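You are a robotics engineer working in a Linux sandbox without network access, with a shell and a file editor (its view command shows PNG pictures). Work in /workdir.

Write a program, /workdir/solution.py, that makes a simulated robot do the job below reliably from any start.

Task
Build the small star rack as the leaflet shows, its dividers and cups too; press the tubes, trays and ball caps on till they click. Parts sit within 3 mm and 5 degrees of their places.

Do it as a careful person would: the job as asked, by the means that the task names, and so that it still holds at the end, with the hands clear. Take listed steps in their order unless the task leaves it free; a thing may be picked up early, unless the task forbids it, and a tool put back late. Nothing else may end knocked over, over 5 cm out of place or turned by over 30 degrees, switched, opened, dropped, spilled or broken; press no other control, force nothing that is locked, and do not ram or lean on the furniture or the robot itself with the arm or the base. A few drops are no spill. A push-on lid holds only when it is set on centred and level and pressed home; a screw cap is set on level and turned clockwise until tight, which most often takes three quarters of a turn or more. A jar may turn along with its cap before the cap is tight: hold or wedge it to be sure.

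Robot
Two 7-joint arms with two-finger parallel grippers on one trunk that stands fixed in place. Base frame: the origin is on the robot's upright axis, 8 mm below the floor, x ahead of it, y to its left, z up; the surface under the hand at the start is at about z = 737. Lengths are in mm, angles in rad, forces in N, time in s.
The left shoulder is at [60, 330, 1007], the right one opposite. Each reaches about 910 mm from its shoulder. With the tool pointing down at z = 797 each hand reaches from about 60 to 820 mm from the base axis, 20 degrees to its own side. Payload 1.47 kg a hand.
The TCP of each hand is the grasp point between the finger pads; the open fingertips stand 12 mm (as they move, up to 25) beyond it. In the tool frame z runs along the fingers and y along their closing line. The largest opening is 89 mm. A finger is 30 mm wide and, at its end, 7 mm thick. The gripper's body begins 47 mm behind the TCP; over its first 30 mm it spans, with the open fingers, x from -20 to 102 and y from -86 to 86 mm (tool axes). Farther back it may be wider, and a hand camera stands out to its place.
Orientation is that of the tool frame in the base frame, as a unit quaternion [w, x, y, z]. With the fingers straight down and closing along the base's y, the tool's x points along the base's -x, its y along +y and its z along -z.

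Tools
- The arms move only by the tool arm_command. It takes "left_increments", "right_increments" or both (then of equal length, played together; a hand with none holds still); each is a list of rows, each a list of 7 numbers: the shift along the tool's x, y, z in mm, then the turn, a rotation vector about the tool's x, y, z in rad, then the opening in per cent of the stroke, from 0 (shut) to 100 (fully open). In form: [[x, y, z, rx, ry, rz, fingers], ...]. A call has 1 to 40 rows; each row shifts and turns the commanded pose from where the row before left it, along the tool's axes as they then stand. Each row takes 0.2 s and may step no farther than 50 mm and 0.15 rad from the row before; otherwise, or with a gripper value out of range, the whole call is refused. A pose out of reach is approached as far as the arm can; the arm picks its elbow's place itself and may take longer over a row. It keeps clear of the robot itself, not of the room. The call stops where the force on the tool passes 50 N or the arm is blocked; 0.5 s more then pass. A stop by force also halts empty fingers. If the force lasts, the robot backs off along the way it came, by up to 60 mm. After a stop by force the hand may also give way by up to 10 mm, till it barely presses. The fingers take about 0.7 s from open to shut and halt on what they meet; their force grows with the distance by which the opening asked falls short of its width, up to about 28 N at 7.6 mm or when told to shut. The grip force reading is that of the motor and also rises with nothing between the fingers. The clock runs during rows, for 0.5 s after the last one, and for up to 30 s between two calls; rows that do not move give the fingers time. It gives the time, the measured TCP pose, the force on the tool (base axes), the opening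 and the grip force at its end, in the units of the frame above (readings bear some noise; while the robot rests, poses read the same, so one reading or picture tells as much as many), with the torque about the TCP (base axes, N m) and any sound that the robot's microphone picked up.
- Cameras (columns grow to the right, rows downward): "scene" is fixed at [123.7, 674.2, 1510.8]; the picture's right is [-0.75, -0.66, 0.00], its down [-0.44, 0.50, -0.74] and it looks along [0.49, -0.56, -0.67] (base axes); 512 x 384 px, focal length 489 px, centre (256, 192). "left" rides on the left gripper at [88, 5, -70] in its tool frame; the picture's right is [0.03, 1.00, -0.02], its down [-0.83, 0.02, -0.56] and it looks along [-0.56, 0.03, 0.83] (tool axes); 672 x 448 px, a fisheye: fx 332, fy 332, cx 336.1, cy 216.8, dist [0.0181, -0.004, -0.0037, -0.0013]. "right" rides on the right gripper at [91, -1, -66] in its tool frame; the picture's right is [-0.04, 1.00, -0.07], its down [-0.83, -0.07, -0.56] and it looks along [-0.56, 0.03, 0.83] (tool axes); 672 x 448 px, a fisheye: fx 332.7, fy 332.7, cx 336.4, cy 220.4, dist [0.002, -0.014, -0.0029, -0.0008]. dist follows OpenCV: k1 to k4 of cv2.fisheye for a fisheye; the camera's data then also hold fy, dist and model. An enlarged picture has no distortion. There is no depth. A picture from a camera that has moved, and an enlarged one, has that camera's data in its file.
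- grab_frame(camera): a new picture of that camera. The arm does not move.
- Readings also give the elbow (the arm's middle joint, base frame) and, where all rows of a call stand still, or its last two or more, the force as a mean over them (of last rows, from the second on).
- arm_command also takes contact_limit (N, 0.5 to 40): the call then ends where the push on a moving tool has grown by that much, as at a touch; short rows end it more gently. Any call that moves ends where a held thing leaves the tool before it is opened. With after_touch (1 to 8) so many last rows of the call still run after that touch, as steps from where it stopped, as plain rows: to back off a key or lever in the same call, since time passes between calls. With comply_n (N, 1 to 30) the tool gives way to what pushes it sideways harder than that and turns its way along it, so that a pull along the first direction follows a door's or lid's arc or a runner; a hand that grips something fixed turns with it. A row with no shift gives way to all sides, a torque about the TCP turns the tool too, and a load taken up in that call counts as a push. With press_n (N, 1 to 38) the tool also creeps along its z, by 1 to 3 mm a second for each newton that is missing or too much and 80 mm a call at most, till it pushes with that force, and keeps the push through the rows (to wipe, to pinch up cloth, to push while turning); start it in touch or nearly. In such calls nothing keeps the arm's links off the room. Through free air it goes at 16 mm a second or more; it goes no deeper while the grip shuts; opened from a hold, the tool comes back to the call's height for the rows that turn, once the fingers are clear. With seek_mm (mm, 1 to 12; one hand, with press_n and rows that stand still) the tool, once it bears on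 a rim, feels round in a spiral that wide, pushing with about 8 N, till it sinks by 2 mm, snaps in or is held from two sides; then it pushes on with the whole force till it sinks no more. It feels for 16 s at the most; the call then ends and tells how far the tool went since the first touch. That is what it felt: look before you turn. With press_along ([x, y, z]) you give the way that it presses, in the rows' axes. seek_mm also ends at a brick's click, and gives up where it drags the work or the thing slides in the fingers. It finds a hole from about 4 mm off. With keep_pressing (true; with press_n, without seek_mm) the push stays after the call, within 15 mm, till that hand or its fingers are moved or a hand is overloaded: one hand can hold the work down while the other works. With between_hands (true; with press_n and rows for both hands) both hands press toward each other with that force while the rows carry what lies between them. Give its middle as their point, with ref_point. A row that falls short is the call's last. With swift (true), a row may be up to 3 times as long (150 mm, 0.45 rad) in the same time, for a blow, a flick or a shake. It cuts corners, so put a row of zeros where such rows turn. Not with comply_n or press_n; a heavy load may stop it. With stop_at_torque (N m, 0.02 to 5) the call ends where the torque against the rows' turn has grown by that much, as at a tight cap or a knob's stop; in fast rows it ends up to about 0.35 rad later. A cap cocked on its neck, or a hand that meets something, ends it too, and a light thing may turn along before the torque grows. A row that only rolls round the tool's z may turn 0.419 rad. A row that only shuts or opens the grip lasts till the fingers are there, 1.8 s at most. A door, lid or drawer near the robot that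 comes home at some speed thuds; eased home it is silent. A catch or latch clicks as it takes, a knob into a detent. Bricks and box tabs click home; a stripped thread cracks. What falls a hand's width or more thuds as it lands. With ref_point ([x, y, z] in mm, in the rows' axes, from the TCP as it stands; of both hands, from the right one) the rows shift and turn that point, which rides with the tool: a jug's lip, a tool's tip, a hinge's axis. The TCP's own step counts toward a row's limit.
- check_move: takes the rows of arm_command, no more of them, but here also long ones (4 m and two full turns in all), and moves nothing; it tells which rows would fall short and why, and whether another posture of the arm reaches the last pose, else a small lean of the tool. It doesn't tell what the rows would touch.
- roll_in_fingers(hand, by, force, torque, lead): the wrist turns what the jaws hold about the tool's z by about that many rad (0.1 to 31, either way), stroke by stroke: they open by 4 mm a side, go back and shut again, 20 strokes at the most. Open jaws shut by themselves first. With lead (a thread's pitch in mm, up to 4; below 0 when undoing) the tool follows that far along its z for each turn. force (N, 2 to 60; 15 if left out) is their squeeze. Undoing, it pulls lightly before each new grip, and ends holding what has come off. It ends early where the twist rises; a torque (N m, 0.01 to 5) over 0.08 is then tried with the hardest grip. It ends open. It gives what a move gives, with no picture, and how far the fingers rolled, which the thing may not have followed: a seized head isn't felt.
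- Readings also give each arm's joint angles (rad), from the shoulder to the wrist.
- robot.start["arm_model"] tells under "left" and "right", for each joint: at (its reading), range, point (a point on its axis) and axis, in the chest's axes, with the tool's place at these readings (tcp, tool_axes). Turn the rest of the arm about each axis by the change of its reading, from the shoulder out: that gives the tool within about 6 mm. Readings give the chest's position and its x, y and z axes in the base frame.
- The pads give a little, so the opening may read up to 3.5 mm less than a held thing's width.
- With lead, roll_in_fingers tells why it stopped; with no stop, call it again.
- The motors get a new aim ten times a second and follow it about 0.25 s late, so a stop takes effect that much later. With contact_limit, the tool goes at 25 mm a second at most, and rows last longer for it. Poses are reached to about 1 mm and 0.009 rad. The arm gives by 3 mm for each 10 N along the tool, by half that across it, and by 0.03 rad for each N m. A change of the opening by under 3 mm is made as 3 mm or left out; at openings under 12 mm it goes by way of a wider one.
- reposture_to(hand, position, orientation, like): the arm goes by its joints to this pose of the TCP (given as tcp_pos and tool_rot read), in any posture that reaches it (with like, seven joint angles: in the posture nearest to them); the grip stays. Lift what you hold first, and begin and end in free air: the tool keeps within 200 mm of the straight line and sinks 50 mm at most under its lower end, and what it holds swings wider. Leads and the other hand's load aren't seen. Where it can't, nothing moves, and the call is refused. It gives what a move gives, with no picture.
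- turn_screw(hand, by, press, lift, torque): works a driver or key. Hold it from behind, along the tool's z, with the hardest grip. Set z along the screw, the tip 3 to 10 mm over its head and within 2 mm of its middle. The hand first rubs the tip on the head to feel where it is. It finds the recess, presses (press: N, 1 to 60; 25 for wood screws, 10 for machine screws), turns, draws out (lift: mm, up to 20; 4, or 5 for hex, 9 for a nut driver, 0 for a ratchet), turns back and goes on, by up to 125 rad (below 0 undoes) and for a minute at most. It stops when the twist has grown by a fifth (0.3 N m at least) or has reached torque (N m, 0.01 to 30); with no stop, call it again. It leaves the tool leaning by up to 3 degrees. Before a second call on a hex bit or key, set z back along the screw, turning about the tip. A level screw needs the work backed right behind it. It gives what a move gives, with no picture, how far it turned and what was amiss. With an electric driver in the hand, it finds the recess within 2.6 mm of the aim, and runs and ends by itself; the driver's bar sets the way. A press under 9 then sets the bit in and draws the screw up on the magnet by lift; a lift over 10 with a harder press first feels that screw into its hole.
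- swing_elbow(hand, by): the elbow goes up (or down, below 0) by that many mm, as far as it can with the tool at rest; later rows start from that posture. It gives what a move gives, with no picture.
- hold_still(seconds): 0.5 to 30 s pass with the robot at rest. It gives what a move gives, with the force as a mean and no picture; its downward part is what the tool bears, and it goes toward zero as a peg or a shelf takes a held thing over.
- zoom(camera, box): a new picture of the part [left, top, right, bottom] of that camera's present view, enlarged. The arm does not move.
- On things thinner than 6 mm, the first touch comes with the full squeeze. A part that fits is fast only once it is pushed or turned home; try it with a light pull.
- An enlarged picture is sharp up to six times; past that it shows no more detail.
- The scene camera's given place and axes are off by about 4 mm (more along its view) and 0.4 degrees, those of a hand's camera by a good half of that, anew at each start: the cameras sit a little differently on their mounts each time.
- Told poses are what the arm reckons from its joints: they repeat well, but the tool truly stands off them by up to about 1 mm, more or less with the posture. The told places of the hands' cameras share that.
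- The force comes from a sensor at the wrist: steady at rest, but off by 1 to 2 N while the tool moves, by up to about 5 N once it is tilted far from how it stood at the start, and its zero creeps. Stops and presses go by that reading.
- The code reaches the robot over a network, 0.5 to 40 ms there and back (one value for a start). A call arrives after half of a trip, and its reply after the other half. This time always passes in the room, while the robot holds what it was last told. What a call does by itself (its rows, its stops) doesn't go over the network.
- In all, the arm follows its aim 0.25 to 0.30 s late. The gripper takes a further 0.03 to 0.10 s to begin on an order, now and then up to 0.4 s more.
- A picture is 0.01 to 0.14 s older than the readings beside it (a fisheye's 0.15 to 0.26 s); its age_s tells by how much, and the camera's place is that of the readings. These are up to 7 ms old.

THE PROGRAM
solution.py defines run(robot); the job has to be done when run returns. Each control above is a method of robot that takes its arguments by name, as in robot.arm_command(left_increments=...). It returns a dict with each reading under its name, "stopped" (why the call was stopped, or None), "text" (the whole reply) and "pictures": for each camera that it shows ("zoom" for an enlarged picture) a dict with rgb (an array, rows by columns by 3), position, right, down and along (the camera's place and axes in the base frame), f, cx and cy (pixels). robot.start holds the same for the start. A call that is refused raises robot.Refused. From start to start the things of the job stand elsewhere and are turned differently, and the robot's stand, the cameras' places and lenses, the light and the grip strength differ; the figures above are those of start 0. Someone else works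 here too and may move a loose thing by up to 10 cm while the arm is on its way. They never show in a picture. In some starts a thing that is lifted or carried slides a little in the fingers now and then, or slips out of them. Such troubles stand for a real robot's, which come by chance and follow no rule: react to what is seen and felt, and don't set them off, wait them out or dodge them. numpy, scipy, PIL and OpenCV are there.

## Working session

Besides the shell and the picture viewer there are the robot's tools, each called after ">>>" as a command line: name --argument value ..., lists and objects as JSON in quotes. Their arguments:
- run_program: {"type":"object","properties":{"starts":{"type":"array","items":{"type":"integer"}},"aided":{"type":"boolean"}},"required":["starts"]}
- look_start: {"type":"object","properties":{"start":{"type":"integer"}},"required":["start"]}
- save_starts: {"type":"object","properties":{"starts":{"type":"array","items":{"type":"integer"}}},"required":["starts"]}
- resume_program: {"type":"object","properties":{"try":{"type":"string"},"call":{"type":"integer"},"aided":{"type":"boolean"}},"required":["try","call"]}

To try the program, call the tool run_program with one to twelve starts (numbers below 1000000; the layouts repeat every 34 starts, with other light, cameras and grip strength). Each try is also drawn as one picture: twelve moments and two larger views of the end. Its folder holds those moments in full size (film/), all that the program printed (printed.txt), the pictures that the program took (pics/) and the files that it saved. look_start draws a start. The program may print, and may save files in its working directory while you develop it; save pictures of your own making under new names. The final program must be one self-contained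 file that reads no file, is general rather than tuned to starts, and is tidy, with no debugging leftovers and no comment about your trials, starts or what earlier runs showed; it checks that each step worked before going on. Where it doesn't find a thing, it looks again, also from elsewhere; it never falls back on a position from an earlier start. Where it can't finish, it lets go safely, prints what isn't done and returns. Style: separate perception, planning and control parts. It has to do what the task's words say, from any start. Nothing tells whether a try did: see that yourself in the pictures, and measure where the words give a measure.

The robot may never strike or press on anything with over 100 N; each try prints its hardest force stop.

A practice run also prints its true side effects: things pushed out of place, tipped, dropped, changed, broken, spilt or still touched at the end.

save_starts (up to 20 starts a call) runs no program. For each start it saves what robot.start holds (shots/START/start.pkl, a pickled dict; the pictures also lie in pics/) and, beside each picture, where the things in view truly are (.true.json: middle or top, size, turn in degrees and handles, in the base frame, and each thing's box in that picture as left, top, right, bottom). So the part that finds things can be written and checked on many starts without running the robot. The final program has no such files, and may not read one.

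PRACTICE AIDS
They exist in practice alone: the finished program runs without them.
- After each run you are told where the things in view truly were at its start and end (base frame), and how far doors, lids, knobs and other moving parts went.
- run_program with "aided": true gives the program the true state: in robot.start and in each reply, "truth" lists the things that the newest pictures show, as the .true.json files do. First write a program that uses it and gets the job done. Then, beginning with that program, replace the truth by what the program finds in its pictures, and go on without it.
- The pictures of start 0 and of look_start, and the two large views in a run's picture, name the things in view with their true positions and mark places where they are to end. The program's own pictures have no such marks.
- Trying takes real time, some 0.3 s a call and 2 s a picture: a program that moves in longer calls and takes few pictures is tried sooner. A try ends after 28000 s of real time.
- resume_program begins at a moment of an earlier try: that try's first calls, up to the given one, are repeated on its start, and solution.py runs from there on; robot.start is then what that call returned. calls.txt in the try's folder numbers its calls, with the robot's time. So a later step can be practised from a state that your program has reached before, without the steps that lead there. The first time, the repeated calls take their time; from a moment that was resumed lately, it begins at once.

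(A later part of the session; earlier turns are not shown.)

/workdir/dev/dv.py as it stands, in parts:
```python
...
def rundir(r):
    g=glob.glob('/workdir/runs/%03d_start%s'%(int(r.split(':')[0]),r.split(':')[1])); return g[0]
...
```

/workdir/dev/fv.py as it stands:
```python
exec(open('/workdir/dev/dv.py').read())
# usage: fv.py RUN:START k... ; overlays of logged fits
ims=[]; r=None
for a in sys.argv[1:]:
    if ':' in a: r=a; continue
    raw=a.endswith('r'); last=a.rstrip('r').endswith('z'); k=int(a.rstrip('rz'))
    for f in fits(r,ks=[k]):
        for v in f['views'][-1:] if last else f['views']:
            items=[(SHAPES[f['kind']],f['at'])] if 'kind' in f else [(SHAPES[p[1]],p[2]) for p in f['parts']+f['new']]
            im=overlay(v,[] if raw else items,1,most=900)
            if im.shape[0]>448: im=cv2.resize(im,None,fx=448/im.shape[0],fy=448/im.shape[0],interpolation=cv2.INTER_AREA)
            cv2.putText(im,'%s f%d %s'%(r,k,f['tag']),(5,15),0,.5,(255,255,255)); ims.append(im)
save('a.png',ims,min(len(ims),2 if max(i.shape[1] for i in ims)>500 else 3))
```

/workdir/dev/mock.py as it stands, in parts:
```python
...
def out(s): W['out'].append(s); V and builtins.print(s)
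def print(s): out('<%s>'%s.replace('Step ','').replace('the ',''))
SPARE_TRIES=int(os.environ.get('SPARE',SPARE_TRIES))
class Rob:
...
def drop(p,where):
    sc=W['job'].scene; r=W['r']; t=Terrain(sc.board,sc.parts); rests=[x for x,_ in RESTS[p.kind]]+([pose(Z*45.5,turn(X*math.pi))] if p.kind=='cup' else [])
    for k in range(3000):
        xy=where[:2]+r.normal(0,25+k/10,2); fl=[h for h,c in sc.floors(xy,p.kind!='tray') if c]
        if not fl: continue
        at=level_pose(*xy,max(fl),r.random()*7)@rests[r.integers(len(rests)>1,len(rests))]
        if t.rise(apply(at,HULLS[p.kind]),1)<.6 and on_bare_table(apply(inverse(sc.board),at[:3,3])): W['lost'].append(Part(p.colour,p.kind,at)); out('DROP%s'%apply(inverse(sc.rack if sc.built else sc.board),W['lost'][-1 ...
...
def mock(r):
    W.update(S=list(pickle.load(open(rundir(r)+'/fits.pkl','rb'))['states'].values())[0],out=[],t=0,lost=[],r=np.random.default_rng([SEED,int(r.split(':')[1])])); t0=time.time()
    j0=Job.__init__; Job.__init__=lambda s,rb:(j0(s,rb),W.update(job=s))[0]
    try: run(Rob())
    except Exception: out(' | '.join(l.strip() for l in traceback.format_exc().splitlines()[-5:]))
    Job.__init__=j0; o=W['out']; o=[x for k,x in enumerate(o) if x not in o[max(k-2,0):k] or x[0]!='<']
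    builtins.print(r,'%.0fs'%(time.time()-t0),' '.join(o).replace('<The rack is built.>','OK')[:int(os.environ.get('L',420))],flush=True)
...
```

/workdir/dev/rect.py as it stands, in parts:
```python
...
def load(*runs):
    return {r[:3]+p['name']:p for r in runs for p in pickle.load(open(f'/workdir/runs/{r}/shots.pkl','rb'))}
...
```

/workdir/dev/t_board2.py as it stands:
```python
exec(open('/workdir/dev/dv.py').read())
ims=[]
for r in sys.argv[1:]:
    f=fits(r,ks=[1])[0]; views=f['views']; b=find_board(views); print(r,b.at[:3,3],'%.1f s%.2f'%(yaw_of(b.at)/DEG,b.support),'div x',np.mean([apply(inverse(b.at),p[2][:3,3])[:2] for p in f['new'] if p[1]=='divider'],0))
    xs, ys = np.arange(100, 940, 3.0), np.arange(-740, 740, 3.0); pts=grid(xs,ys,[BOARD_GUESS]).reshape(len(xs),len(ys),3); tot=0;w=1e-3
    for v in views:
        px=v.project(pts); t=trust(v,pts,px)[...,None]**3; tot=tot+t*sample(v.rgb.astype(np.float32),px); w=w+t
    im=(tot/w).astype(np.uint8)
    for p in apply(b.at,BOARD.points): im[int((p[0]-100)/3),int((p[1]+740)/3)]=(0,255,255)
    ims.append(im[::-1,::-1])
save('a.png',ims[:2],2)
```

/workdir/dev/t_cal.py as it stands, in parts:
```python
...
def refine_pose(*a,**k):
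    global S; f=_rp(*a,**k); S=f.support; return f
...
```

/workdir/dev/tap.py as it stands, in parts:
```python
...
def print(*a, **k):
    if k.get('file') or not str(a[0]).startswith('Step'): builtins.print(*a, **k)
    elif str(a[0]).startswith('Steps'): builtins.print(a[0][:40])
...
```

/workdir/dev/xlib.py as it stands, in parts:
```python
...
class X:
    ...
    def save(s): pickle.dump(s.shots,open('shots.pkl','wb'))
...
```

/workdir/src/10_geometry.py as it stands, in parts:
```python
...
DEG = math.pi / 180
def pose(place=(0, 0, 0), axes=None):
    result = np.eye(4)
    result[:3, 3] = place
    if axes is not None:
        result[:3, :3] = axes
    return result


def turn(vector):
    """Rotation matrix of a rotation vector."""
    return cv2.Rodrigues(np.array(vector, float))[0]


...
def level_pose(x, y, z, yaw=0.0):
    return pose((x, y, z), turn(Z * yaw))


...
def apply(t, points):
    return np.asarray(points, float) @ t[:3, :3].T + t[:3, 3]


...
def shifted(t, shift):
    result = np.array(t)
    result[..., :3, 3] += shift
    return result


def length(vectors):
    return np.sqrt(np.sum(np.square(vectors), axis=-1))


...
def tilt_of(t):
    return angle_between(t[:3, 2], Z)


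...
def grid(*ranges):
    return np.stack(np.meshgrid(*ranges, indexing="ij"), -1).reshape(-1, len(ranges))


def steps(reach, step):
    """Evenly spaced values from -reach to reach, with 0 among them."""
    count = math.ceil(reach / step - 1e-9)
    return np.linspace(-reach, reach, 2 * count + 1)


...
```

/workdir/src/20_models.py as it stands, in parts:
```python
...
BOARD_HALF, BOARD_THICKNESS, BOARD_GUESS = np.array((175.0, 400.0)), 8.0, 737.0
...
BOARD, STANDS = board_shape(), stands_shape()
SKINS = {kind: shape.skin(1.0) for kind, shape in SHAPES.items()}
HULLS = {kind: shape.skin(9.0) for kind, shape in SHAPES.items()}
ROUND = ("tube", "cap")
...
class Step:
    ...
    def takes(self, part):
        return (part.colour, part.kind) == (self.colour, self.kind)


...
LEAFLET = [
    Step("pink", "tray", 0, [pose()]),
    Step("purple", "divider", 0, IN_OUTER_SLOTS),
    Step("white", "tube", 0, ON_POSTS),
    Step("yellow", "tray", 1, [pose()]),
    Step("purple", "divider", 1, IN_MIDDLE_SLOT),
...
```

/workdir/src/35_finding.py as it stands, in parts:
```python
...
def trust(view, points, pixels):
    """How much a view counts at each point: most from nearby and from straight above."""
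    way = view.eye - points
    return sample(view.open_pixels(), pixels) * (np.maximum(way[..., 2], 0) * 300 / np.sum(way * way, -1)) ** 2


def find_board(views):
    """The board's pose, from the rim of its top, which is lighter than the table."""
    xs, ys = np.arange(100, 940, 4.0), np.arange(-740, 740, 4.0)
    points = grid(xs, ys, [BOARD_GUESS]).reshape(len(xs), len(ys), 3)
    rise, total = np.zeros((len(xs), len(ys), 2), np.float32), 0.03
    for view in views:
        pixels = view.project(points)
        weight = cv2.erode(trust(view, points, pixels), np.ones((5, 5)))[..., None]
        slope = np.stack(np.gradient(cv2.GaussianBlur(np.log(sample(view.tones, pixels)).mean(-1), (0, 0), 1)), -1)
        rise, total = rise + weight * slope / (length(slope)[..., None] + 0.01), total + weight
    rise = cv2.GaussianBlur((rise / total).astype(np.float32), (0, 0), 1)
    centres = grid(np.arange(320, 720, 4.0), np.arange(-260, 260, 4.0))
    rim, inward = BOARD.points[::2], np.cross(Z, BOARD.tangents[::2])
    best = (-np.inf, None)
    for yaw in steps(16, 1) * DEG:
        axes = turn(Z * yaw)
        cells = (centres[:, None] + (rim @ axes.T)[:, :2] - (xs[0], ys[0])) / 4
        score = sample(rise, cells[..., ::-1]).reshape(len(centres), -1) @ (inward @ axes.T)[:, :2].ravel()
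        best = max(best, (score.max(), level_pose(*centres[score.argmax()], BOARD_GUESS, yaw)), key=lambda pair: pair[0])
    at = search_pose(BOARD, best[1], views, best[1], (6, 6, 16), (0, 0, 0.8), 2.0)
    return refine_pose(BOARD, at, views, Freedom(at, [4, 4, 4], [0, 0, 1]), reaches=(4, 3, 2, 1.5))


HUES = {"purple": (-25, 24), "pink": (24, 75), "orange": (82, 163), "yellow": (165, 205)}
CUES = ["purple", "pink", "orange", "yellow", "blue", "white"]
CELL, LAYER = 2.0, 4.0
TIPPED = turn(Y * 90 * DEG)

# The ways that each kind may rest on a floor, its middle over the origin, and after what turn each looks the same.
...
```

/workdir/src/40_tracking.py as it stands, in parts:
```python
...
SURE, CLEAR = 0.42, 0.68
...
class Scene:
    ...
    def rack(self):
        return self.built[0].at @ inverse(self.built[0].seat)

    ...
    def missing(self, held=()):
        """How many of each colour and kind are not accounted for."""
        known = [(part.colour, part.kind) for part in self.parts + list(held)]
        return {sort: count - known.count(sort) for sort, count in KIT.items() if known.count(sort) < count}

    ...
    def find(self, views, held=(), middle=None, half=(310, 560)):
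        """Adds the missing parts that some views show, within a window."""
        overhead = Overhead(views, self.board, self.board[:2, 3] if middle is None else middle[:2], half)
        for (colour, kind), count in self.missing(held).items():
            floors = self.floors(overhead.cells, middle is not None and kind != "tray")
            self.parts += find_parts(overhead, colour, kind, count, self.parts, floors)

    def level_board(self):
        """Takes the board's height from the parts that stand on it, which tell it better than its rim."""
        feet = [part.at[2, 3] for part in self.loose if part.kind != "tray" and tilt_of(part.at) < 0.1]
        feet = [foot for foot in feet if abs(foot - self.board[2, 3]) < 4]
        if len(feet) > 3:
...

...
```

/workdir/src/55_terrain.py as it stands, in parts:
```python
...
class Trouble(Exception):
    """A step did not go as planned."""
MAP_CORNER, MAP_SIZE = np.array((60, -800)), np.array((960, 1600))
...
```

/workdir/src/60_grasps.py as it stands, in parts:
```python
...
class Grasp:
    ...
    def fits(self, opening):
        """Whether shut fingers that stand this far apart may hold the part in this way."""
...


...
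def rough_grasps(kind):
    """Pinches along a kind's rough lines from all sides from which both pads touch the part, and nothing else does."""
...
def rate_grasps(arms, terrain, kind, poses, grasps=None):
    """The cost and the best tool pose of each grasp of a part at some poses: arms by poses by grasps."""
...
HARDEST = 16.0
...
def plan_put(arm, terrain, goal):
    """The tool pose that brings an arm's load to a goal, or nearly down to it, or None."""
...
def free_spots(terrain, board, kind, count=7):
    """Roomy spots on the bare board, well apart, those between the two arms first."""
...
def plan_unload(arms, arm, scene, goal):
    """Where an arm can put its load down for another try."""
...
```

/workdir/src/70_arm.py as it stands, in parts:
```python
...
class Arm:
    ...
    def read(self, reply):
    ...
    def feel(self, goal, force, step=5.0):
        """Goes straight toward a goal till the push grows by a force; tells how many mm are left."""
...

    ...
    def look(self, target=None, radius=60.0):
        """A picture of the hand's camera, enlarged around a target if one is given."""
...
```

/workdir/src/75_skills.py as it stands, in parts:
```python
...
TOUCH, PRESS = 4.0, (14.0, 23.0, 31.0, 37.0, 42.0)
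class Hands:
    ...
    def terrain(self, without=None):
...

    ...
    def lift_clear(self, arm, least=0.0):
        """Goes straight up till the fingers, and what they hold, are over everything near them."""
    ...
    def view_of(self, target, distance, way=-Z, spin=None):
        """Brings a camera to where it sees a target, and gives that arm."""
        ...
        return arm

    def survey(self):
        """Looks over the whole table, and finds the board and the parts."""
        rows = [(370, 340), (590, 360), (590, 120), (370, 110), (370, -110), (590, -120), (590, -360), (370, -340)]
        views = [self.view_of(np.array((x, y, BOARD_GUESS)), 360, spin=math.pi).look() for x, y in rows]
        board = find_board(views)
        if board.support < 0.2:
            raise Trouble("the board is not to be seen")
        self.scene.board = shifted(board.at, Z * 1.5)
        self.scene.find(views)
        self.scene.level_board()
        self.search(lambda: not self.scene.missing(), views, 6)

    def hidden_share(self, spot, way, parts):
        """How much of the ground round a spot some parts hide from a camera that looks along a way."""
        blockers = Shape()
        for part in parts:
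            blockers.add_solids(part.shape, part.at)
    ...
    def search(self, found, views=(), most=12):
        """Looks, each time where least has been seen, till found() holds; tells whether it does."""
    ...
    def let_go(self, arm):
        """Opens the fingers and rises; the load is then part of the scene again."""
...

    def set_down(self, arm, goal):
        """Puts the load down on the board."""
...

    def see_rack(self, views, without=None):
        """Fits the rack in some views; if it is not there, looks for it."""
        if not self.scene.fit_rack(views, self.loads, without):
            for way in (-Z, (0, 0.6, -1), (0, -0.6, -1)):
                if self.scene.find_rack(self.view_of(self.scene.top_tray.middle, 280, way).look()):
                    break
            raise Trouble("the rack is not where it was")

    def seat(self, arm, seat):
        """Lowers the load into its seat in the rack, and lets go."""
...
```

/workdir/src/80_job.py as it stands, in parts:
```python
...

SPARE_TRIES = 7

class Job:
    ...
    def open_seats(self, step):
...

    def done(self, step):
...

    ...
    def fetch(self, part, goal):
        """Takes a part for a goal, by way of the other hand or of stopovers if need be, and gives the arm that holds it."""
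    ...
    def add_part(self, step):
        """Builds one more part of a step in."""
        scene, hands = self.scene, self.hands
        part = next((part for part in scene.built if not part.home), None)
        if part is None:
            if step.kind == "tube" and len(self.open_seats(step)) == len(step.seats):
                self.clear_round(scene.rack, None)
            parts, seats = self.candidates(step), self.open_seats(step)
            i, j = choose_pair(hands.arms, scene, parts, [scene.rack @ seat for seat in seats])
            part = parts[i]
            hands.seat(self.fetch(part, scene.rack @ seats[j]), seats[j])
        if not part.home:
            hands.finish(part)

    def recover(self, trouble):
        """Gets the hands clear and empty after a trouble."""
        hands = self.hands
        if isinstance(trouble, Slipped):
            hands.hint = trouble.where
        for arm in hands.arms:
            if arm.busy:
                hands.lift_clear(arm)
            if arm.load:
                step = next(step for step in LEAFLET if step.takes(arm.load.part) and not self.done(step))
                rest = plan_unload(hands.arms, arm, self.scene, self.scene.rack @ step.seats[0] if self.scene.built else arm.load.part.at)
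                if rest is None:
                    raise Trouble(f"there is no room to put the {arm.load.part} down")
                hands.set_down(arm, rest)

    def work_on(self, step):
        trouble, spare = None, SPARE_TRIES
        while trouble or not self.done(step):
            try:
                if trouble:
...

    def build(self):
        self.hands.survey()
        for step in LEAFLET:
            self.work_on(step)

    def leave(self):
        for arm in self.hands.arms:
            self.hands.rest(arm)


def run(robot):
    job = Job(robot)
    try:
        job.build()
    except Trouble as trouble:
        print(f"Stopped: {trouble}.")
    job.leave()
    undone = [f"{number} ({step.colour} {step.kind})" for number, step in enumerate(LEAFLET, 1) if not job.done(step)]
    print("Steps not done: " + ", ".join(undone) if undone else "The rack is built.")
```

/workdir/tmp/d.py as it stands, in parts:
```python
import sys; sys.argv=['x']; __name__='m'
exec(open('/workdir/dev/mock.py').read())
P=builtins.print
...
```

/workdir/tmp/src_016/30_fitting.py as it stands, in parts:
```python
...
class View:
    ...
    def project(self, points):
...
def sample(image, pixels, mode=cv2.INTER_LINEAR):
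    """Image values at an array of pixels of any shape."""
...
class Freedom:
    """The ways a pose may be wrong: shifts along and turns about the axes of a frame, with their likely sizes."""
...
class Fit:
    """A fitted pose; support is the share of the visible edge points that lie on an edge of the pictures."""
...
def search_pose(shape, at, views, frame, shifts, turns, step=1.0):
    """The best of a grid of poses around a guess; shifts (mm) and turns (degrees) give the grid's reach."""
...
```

View /workdir/tmp/a.png

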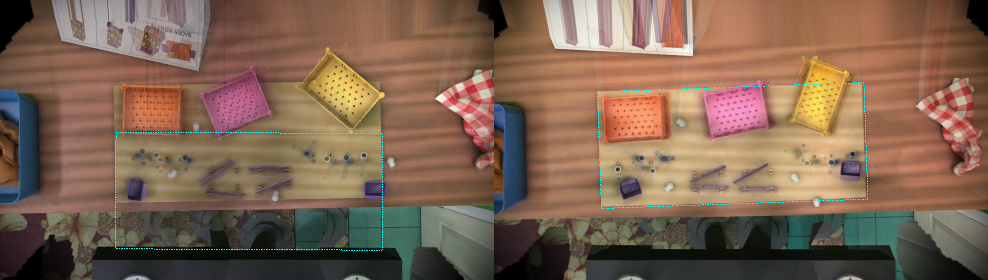

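```bash
cd /workdir && cat > tmp/e.py <<'E'
import sys; sys.path.insert(0,'dev'); from ed import *
put(35,'find_board','''
def find_board(views):
    """The board's pose, from the rim of its top, all round which the colour changes in the same way."""
    xs, ys = np.arange(100, 940, 4.0), np.arange(-740, 740, 4.0)
    points = grid(xs, ys, [BOARD_GUESS]).reshape(len(xs), len(ys), 3)
    rise, total = 0.0, 0.03
    for view in views:
        pixels = view.project(points)
        weight = cv2.erode(trust(view, points, pixels), np.ones((5, 5)))[..., None]
        colours = cv2.GaussianBlur(np.log(sample(view.tones, pixels)) @ LIGHT_AND_HUES, (0, 0), 1)
        slope = np.concatenate(np.gradient(colours, axis=(0, 1)), -1)
        rise, total = rise + weight * slope / (length(slope)[..., None] + 0.015), total + weight
    rise = cv2.GaussianBlur((rise / total).astype(np.float32), (0, 0), 1)
    rim, inward, yaws = BOARD.points[::2], np.cross(Z, BOARD.tangents[::2]), steps(16, 1) * DEG
    rows, columns = slice(55, 155), slice(120, 250)
    scores = np.zeros((len(yaws), *points[rows, columns].shape))
    for score, yaw in zip(scores, yaws):
        for (i, j, _), (a, b, _) in zip(np.rint(rim @ turn(Z * yaw).T / 4).astype(int), inward @ turn(Z * yaw).T):
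            window = np.roll(rise, (-i, -j), (0, 1))[rows, columns]
            score += a * window[..., :3] + b * window[..., 3:]
    scores, best = length(scores), Fit(None)
    for k, i, j in sorted(np.argwhere(scores == ndimage.maximum_filter(scores, 7)), key=lambda peak: -scores[tuple(peak)])[:6]:
        at = level_pose(*points[rows, columns][i, j], yaws[k])
        at = search_pose(BOARD, at, views, at, (6, 6, 16), (0, 0, 0.8), 2.0)
        fit = refine_pose(BOARD, at, views, Freedom(at, [4, 4, 4], [0, 0, 1]), reaches=(4, 3, 2, 1.5))
        best = fit if fit.support > best.support + 0.08 else best
    return best
''')
sub(35,'''def find_board(views):''','''LIGHT_AND_HUES = np.array([(1, 1, 1), (7, -7, 0), (0, 7, -7)]).T / 3


def find_board(views):''')
E
python tmp/e.py; time OMP_NUM_THREADS=1 python dev/t_board2.py 17:{9,3,5,6,7,8,10,11,12,13,14,15} 16:{0,1,2,4} | cut -c1-45 | paste - - -
```

```text
17:9 [512.93  -3.87 740.2 ] 1.0 s0.86 div x [	17:3 [503.45  25.98 727.57] 2.0 s0.87 div x [	17:5 [494.14  78.39 742.24] -2.0 s0.88 div x 
17:6 [539.06  44.21 732.8 ] -6.4 s0.95 div x 	17:7 [ 523.07 -159.51  741.47] -6.7 s0.79 div	17:8 [515.42 -76.44 736.  ] -6.9 s0.96 div x 
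17:10 [485.11   5.02 741.32] -7.0 s0.87 div x	17:11 [532.65 -71.82 726.82] -1.9 s0.84 div x	17:12 [485.09   5.75 738.43] 0.2 s0.90 div x 
17:13 [509.62  -8.62 731.71] 3.8 s0.96 div x 	17:14 [452.51  32.89 731.69] 5.5 s0.84 div x 	17:15 [551.1   -6.02 742.31] 6.1 s0.91 div x 
16:0 [551.87 -23.76 744.4 ] 5.5 s0.96 div x [	16:1 [457.95 131.84 728.57] 7.3 s0.80 div x [	16:2 [529.17 -10.77 738.01] -2.3 s0.82 div x 
16:4 [ 421.47 -100.73  740.71] -4.7 s0.85 div		
real	0m37.325s
user	0m38.006s
sys	0m1.870s
```

```bash
cd /workdir && cat > tmp/e.py <<'E'
import sys; sys.path.insert(0,'dev'); from ed import *
put(75,'survey','''
    def survey(self):
        """Looks over the whole table, if need be once more from elsewhere, and finds the board and the parts."""
        spots = [(370, 340), (590, 360), (590, 120), (370, 110), (370, -110), (590, -120), (590, -360), (370, -340)]
        views = [self.view_of(np.array((x, y, BOARD_GUESS)), 360, spin=math.pi).look() for x, y in spots]
        board = find_board(views)
        if board.support < 0.6:
            views += [self.view_of(np.array((1.3 * x - 140, 1.2 * y, BOARD_GUESS)), 300).look() for x, y in spots[::-1]]
            board = find_board(views)
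        if board.support < SURE:
            raise Trouble("the board is not to be seen")
        self.scene.board = shifted(board.at, Z * 1.5)
        self.scene.find(views)
        self.scene.level_board()
        self.search(lambda: not self.scene.missing(), views, 6)
''')
sub(80,'''        if part is None:
            if step.kind''','''        holder = next((arm for arm in hands.arms if arm.load), None)
        if holder:
            part, seats = holder.load.part, self.open_seats(step)
            hands.seat(holder, min(seats, key=lambda seat: plan_put(holder, hands.terrain(), scene.rack @ seat) is None))
        elif part is None:
            if step.kind''')
put(80,'recover','''
    def recover(self, trouble):
        """Gets the hands clear and empty after a trouble; a part that is due and has no other place is kept in hand."""
        scene, hands = self.scene, self.hands
        if isinstance(trouble, Slipped):
            hands.hint = trouble.where
        for arm in hands.arms:
            if arm.busy:
                hands.lift_clear(arm)
        for arm in hands.arms:
            if arm.load:
                part, due = arm.load.part, [step for step in LEAFLET if not self.done(step)]
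                goal = scene.rack @ next(step for step in due if step.takes(part)).seats[0] if scene.built else part.at
                rest = plan_unload(hands.arms, arm, scene, goal)
                if rest is not None:
                    hands.set_down(arm, rest)
                elif not scene.built or not due[0].takes(part):
                    raise Trouble(f"there is no room to put the {part} down")
''')
put(80,'work_on','''
    def persist(self, action, done):
        """Repeats an action till done() holds, and recovers from a few troubles on the way."""
        trouble, spare = None, SPARE_TRIES
        while trouble or not done():
            try:
                if trouble:
                    self.recover(trouble)
                    trouble = None
                else:
                    action()
            except Trouble as new:
                trouble, spare = new, spare - 1
                if spare < 0:
                    raise
                print(f"Trying again: {new}.")
''')
put(80,'build','''
    def build(self):
        self.persist(self.hands.survey, lambda: self.scene.parts)
        for step in LEAFLET:
            action = self.lay_base if step is LEAFLET[0] else self.add_part
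            self.persist(functools.partial(action, step), functools.partial(self.done, step))
''')
put(80,'leave','''
    def leave(self):
        """Puts down whatever is still held, and takes both hands away."""
        hands = self.hands
        for arm in sorted(hands.arms, key=lambda arm: not arm.busy):
            for action in (hands.abandon_load, hands.rest, hands.lift_clear, hands.rest):
                try:
                    action(arm)
                except Trouble as trouble:
                    print(f"While leaving: {trouble}.")
''')
sub(75,'''    def see_rack(''','''    def abandon_load(self, arm):
        """Lowers a load, if there is one, till it rests on something, and lets go."""
        if arm.load:
            lowest = apply(arm.aim @ arm.load.held, HULLS[arm.load.part.kind])[:, 2].min()
            arm.busy = True
            arm.feel(shifted(arm.aim, Z * (self.scene.board[2, 3] - BOARD_THICKNESS - lowest)), TOUCH)
            self.let_go(arm)

    def see_rack(''')
sub(75,'''        self.scene.level_board()
''','''        if not self.scene.parts:
            raise Trouble("no part is to be seen")
        self.scene.level_board()
''')
sub(80,'''        print(f"Stopped: {trouble}.")
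    job.leave()''','''        print(f"Stopped: {trouble}.")
    finally:
        job.leave()''')
sub(80,"SPARE_TRIES = 7","SPARE_TRIES = 12")
sub('dev/tap.py',"startswith('Step'):","startswith(('Step', 'Trying')):")
sub('dev/mock.py',"replace('Step ','')","replace('Trying again: ','')")
E
python tmp/e.py; sed -i 's/ 17:9 / /' mock; OMP_NUM_THREADS=1 L=600 python dev/mock.py -d 0.15 17:15 & OMP_NUM_THREADS=1 L=600 python dev/mock.py -d 0.15 16:0; wait;  ./mkres 17 15 59; cat >> tmp/res.py <<'E'
LEAFLET[2:] = []
_cp = choose_pair
def choose_pair(arms, scene, parts, goals):
    flat = [k for k, p in enumerate(parts) if tilt_of(p.at) > .5]
    return (flat[0], 0) if flat else _cp(arms, scene, parts, goals)
E
./mk tmp/res.py
```

```text
17:15 45s DROP[277 -58   8] <white tube is not in right hand.> Rtub <no hand can get at white tube.> Rtub Rtub Rtub Rtub Rtub Rtub Rtub Rtub Rtub Rtub Rtub <Stopped: no hand can get at white tube.> <Steps not done: 3 (white tube), 4 (yellow tray), 5 (purple divider), 6 (blue tube), 7 (orange tray), 8 (purple divider), 9 (white cap), 10 (purple cup)>
16:0 59s DROP[-110   98    2] <purple divider is not in left hand.> Rdiv divR6w30 DROP[-321 -107   36] <yellow tray is not in right hand.> DROP[-26 177   2] <purple divider is not in right hand.> divR3w30 H Rdiv DROP[147  28   8] <blue tube is not in left hand.> DROP[112  -8   8] <blue tube is not in right hand.> Rtub <no hand can get at blue tube.> Rtub Rtub Rtub Rtub Rtub Rtub Rtub Rtub Rtub Rtub <Stopped: no hand can get at blue tube.> <Steps not done: 6 (blue tube), 7 (orange tray), 8 (purple divider), 9 (white cap), 10 (purple cup)>
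```

>>> resume_program --try "017_start15" --call 59

```text
start 15: the program ran to its end; ended at 134 s after 10 calls; force stops 0; side effects: none; picture: runs/018_start15/film.png
truly, at the start (base frame, mm): pink star tray middle [572.0, 57.0, 774.0], turned -156.0 degrees; purple divider middle [441.0, 44.0, 766.0], turned -160.0 degrees; purple divider middle [391.0, 45.0, 766.0], turned -167.0 degrees; purple divider middle [460.0, -110.0, 766.0], turned -169.0 degrees; purple divider middle [420.0, -90.0, 766.0], turned 179.0 degrees; purple hanging cup middle [383.0, 301.0, 767.0], turned 165.0 degrees; purple hanging cup middle [434.0, -314.0, 767.0], turned 13.0 degrees; yellow star tray middle [589.0, 351.0, 771.0], turned 91.0 degrees; orange star tray middle [702.0, -278.0, 774.0], turned -22.0 degrees; white tube middle [525.0, -219.0, 779.0], turned 162.0 degrees; white tube middle [560.0, -293.0, 779.0], turned 156.0 degrees; white tube middle [469.0, 261.0, 779.0], turned -146.0 degrees; white tube middle [469.0, 351.0, 779.0], turned -77.0 degrees; blue tube middle [462.0, 176.0, 779.0], turned 108.0 degrees; blue tube middle [521.0, -250.0, 779.0], turned 48.0 degrees; blue tube middle [473.0, 216.0, 779.0], turned -132.0 degrees
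truly, at the end (base frame, mm): pink star tray middle [566.0, -5.0, 774.0], turned -84.0 degrees; purple divider middle [429.0, 55.0, 746.0], turned 176.0 degrees; purple divider middle [391.0, 45.0, 766.0], turned -167.0 degrees; purple divider middle [460.0, -110.0, 766.0], turned -169.0 degrees; purple divider middle [420.0, -90.0, 766.0], turned 179.0 degrees; purple hanging cup middle [383.0, 301.0, 767.0], turned 165.0 degrees; purple hanging cup middle [434.0, -314.0, 767.0], turned 13.0 degrees; yellow star tray middle [589.0, 351.0, 771.0], turned 91.0 degrees; orange star tray middle [702.0, -278.0, 774.0], turned -22.0 degrees; white tube middle [525.0, -219.0, 779.0], turned 162.0 degrees; white tube middle [560.0, -293.0, 779.0], turned 156.0 degrees; white tube middle [469.0, 261.0, 779.0], turned -146.0 degrees; white tube middle [469.0, 351.0, 779.0], turned -77.0 degrees; blue tube middle [462.0, 176.0, 779.0], turned 108.0 degrees; blue tube middle [521.0, -250.0, 779.0], turned 48.0 degrees; blue tube middle [473.0, 216.0, 779.0], turned -132.0 degrees
Stopped: no hand can get at the purple divider.
Steps not done: 2 (purple divider)
wall 20 sim 134 cpu 8 calls 10
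```

```bash
cd /workdir && ./lg 18 15 0 999 | head -9; OMP_NUM_THREADS=1 python dev/fv.py 18:15 2
```

```text
 115.4 #1 hold_still {'seconds': 0.5}
 116.5 #2 hold_still {'seconds': 0.5}
 116.5 #2 == STEP 2 purple divider cpu 0
 120.2 #5 find f1 purple divider [431 56 746.] t89 missing {}
 123.1 #9 refit purple divider f2 True s0.93 [449.7 58 746.2] tilt 90 moved [-0.2 -0.7 0.1] r[0 0.1 -0.]
 123.1 #9 pick? purple divider [431 56 746.] None
 123.1 #9 pick? purple divider [431 56 746.] None
 123.1 #9 RELAY purple divider
 123.1 #9 RECOVER no hand can get at the purple divider
```

View /workdir/tmp/a.png

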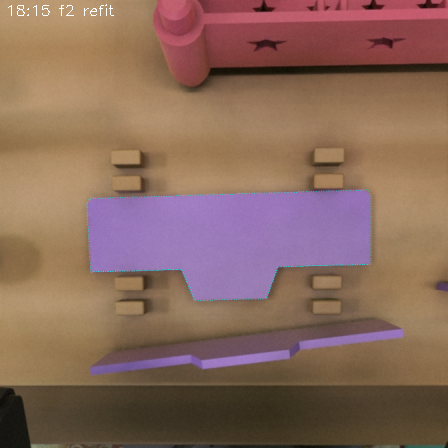

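```bash
cd /workdir && cat > dev/t_reach.py <<'E'
"""how often a randomly dropped part can be got at. usage: t_reach.py N kinds RUN:START..."""
import sys; ARG=sys.argv[1:]; sys.argv=['x']; __name__='m'
exec(open('/workdir/dev/mock.py').read())
import collections; P=builtins.print; C=collections.defaultdict(collections.Counter); ims=[]
def setup(r,seed,kind):
    W.update(S=list(pickle.load(open(rundir(r)+'/fits.pkl','rb'))['states'].values())[1],out=[],t=0,lost=[],r=np.random.default_rng([seed,int(r.split(':')[1]),len(kind)]))
    job=W['job']=Job(Rob()); job.hands.survey(); sc=job.scene; sc.parts.sort(key=lambda p:p.colour!='pink'); sc.parts[0].seat=pose(); sc.parts[0].home=True; g=W['r']
    slots=[(s,seat) for s in LEAFLET[1:] for seat in s.seats]; n=g.choice([k for k,(s,_) in enumerate(slots) if s.kind==kind])
    for s,seat in slots[:n+1]:
        ps=[p for p in sc.loose if s.takes(p)]; p=min(ps,key=lambda p:length(p.middle-sc.rack[:3,3])) if s.kind=='divider' else ps[g.integers(len(ps))]; was=p.middle; p.seat=seat; p.at=sc.rack@seat; p.home=True
    sc.parts.remove(p); drop(p,was+max(g.uniform(-.3,1),0)*(p.middle-was)+g.normal(0,30*(kind in ROUND),3)); p=W['lost'].pop(); sc.parts.append(p); return job,p,sc.rack@seat
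for kind in ARG[1].split(','):
  for r in ARG[2:]:
    for seed in range(int(ARG[0])):
        job,p,goal=setup(r,seed,kind); h=job.hands; t=h.terrain(p); at=p.at
        try: job.fetch(p,goal); res=''.join(x[0] for x in W['out'] if x[0] in 'RHG') or 'direct'
        except Trouble as e:
            res='FAIL-'+('nograsp' if rate_grasps(h.arms,t,kind,[at],rough_grasps(kind))[0].min()>HARDEST else 'nospot' if not free_spots(t,job.scene.board,kind) else str(e)[-22:-6].replace(' ','_'))
            im=np.repeat((np.clip(t.fine-t.top+12,0,300)**.5*14).astype(np.uint8)[...,None],3,2); c=(apply(at,SKINS[kind])[:,:2]-MAP_CORNER).astype(int); im[c[:,0],c[:,1]]=(255,60,60); i,j=c.mean(0).astype(int)
            im=np.pad(im,((100,100),(100,100),(0,0)))[i:i+198,j:j+198][::-1,::-1].copy(); cv2.putText(im,'%s s%d %s'%(r,seed,res[5:]),(2,12),0,.4,(255,255,0)); cv2.putText(im,str(at[:2,3].round()),(2,192),0,.4,(255,255,0)); ims.append(np.pad(im,((1,1),(1,1),(0,0))))
        C[kind][res]+=1
  P(kind,dict(C[kind]),flush=True)
if ims: save(os.environ.get('O','a.png'),ims[:18],min(6,len(ims)))
E
export OMP_NUM_THREADS=1; R="16:0 16:1 16:2 16:4 17:3 17:5 17:6 17:7 17:8 17:10 17:11 17:12 17:13 17:14 17:15"; O=a.png python dev/t_reach.py 3 tube,cup $R & O=b.png python dev/t_reach.py 3 cap,divider $R; wait; python -c "
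import cv2,numpy as np
a,b=cv2.imread('tmp/a.png'),cv2.imread('tmp/b.png'); w=1200
cv2.imwrite('tmp/a.png',np.vstack([np.pad(x,((0,0),(0,w-x.shape[1]),(0,0))) for x in (a,b)]))"
```

```text
tube {'FAIL-nograsp': 12, 'R': 21, 'direct': 12}
cap {'R': 22, 'FAIL-nograsp': 5, 'direct': 18}
divider {'FAIL-nograsp': 26, 'H': 18, 'RH': 1}
Still running in the background as job /tmp/bash_jobs.1000/3370c5e820f8 (pid 2761).
```

View /workdir/tmp/a.png

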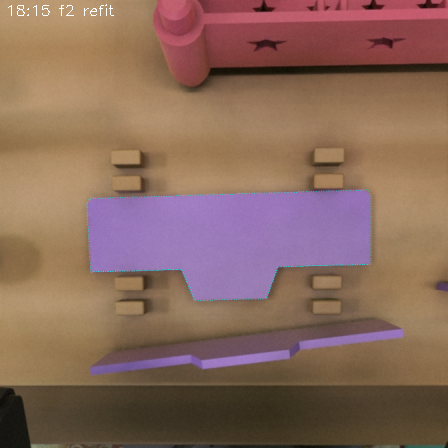

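```bash
cd /workdir; ls; cat /tmp/bash_jobs.1000/3370c5e820f8/rc; tail -30 /tmp/bash_jobs.1000/3370c5e820f8/stdout
```

```text
__pycache__
dev
lg
mk
mkres
mock
mont.py
pics
runs
shots
solution.py
src
st
start0
sup
tmp
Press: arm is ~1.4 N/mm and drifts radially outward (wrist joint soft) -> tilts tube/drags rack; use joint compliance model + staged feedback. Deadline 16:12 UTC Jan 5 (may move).
dev/ed.py: sub(filenum,a,b), put(filenum,defname,newtext). ./mkres RUN START CALL [extra.py] builds a resume program from saved job state (call numbers of '== STEP' lines).
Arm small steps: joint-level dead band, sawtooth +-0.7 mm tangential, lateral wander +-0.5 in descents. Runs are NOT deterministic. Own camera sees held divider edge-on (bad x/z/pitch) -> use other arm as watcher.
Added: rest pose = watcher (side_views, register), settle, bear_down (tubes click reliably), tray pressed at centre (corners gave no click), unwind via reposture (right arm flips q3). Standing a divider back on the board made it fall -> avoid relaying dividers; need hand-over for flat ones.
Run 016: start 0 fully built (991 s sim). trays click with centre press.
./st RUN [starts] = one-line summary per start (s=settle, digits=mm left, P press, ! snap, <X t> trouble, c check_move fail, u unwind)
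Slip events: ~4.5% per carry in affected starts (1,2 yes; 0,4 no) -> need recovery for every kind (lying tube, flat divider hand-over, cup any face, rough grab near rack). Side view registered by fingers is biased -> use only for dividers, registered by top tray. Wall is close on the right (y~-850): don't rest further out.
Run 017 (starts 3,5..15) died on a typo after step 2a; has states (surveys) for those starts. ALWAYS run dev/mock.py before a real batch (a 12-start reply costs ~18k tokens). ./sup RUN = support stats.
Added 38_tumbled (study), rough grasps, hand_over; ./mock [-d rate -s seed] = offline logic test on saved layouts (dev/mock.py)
tube {'FAIL-nograsp': 12, 'R': 21, 'direct': 12}
cap {'R': 22, 'FAIL-nograsp': 5, 'direct': 18}
divider {'FAIL-nograsp': 26, 'H': 18, 'RH': 1}cat: /tmp/bash_jobs.1000/3370c5e820f8/rc: No such file or directory
```

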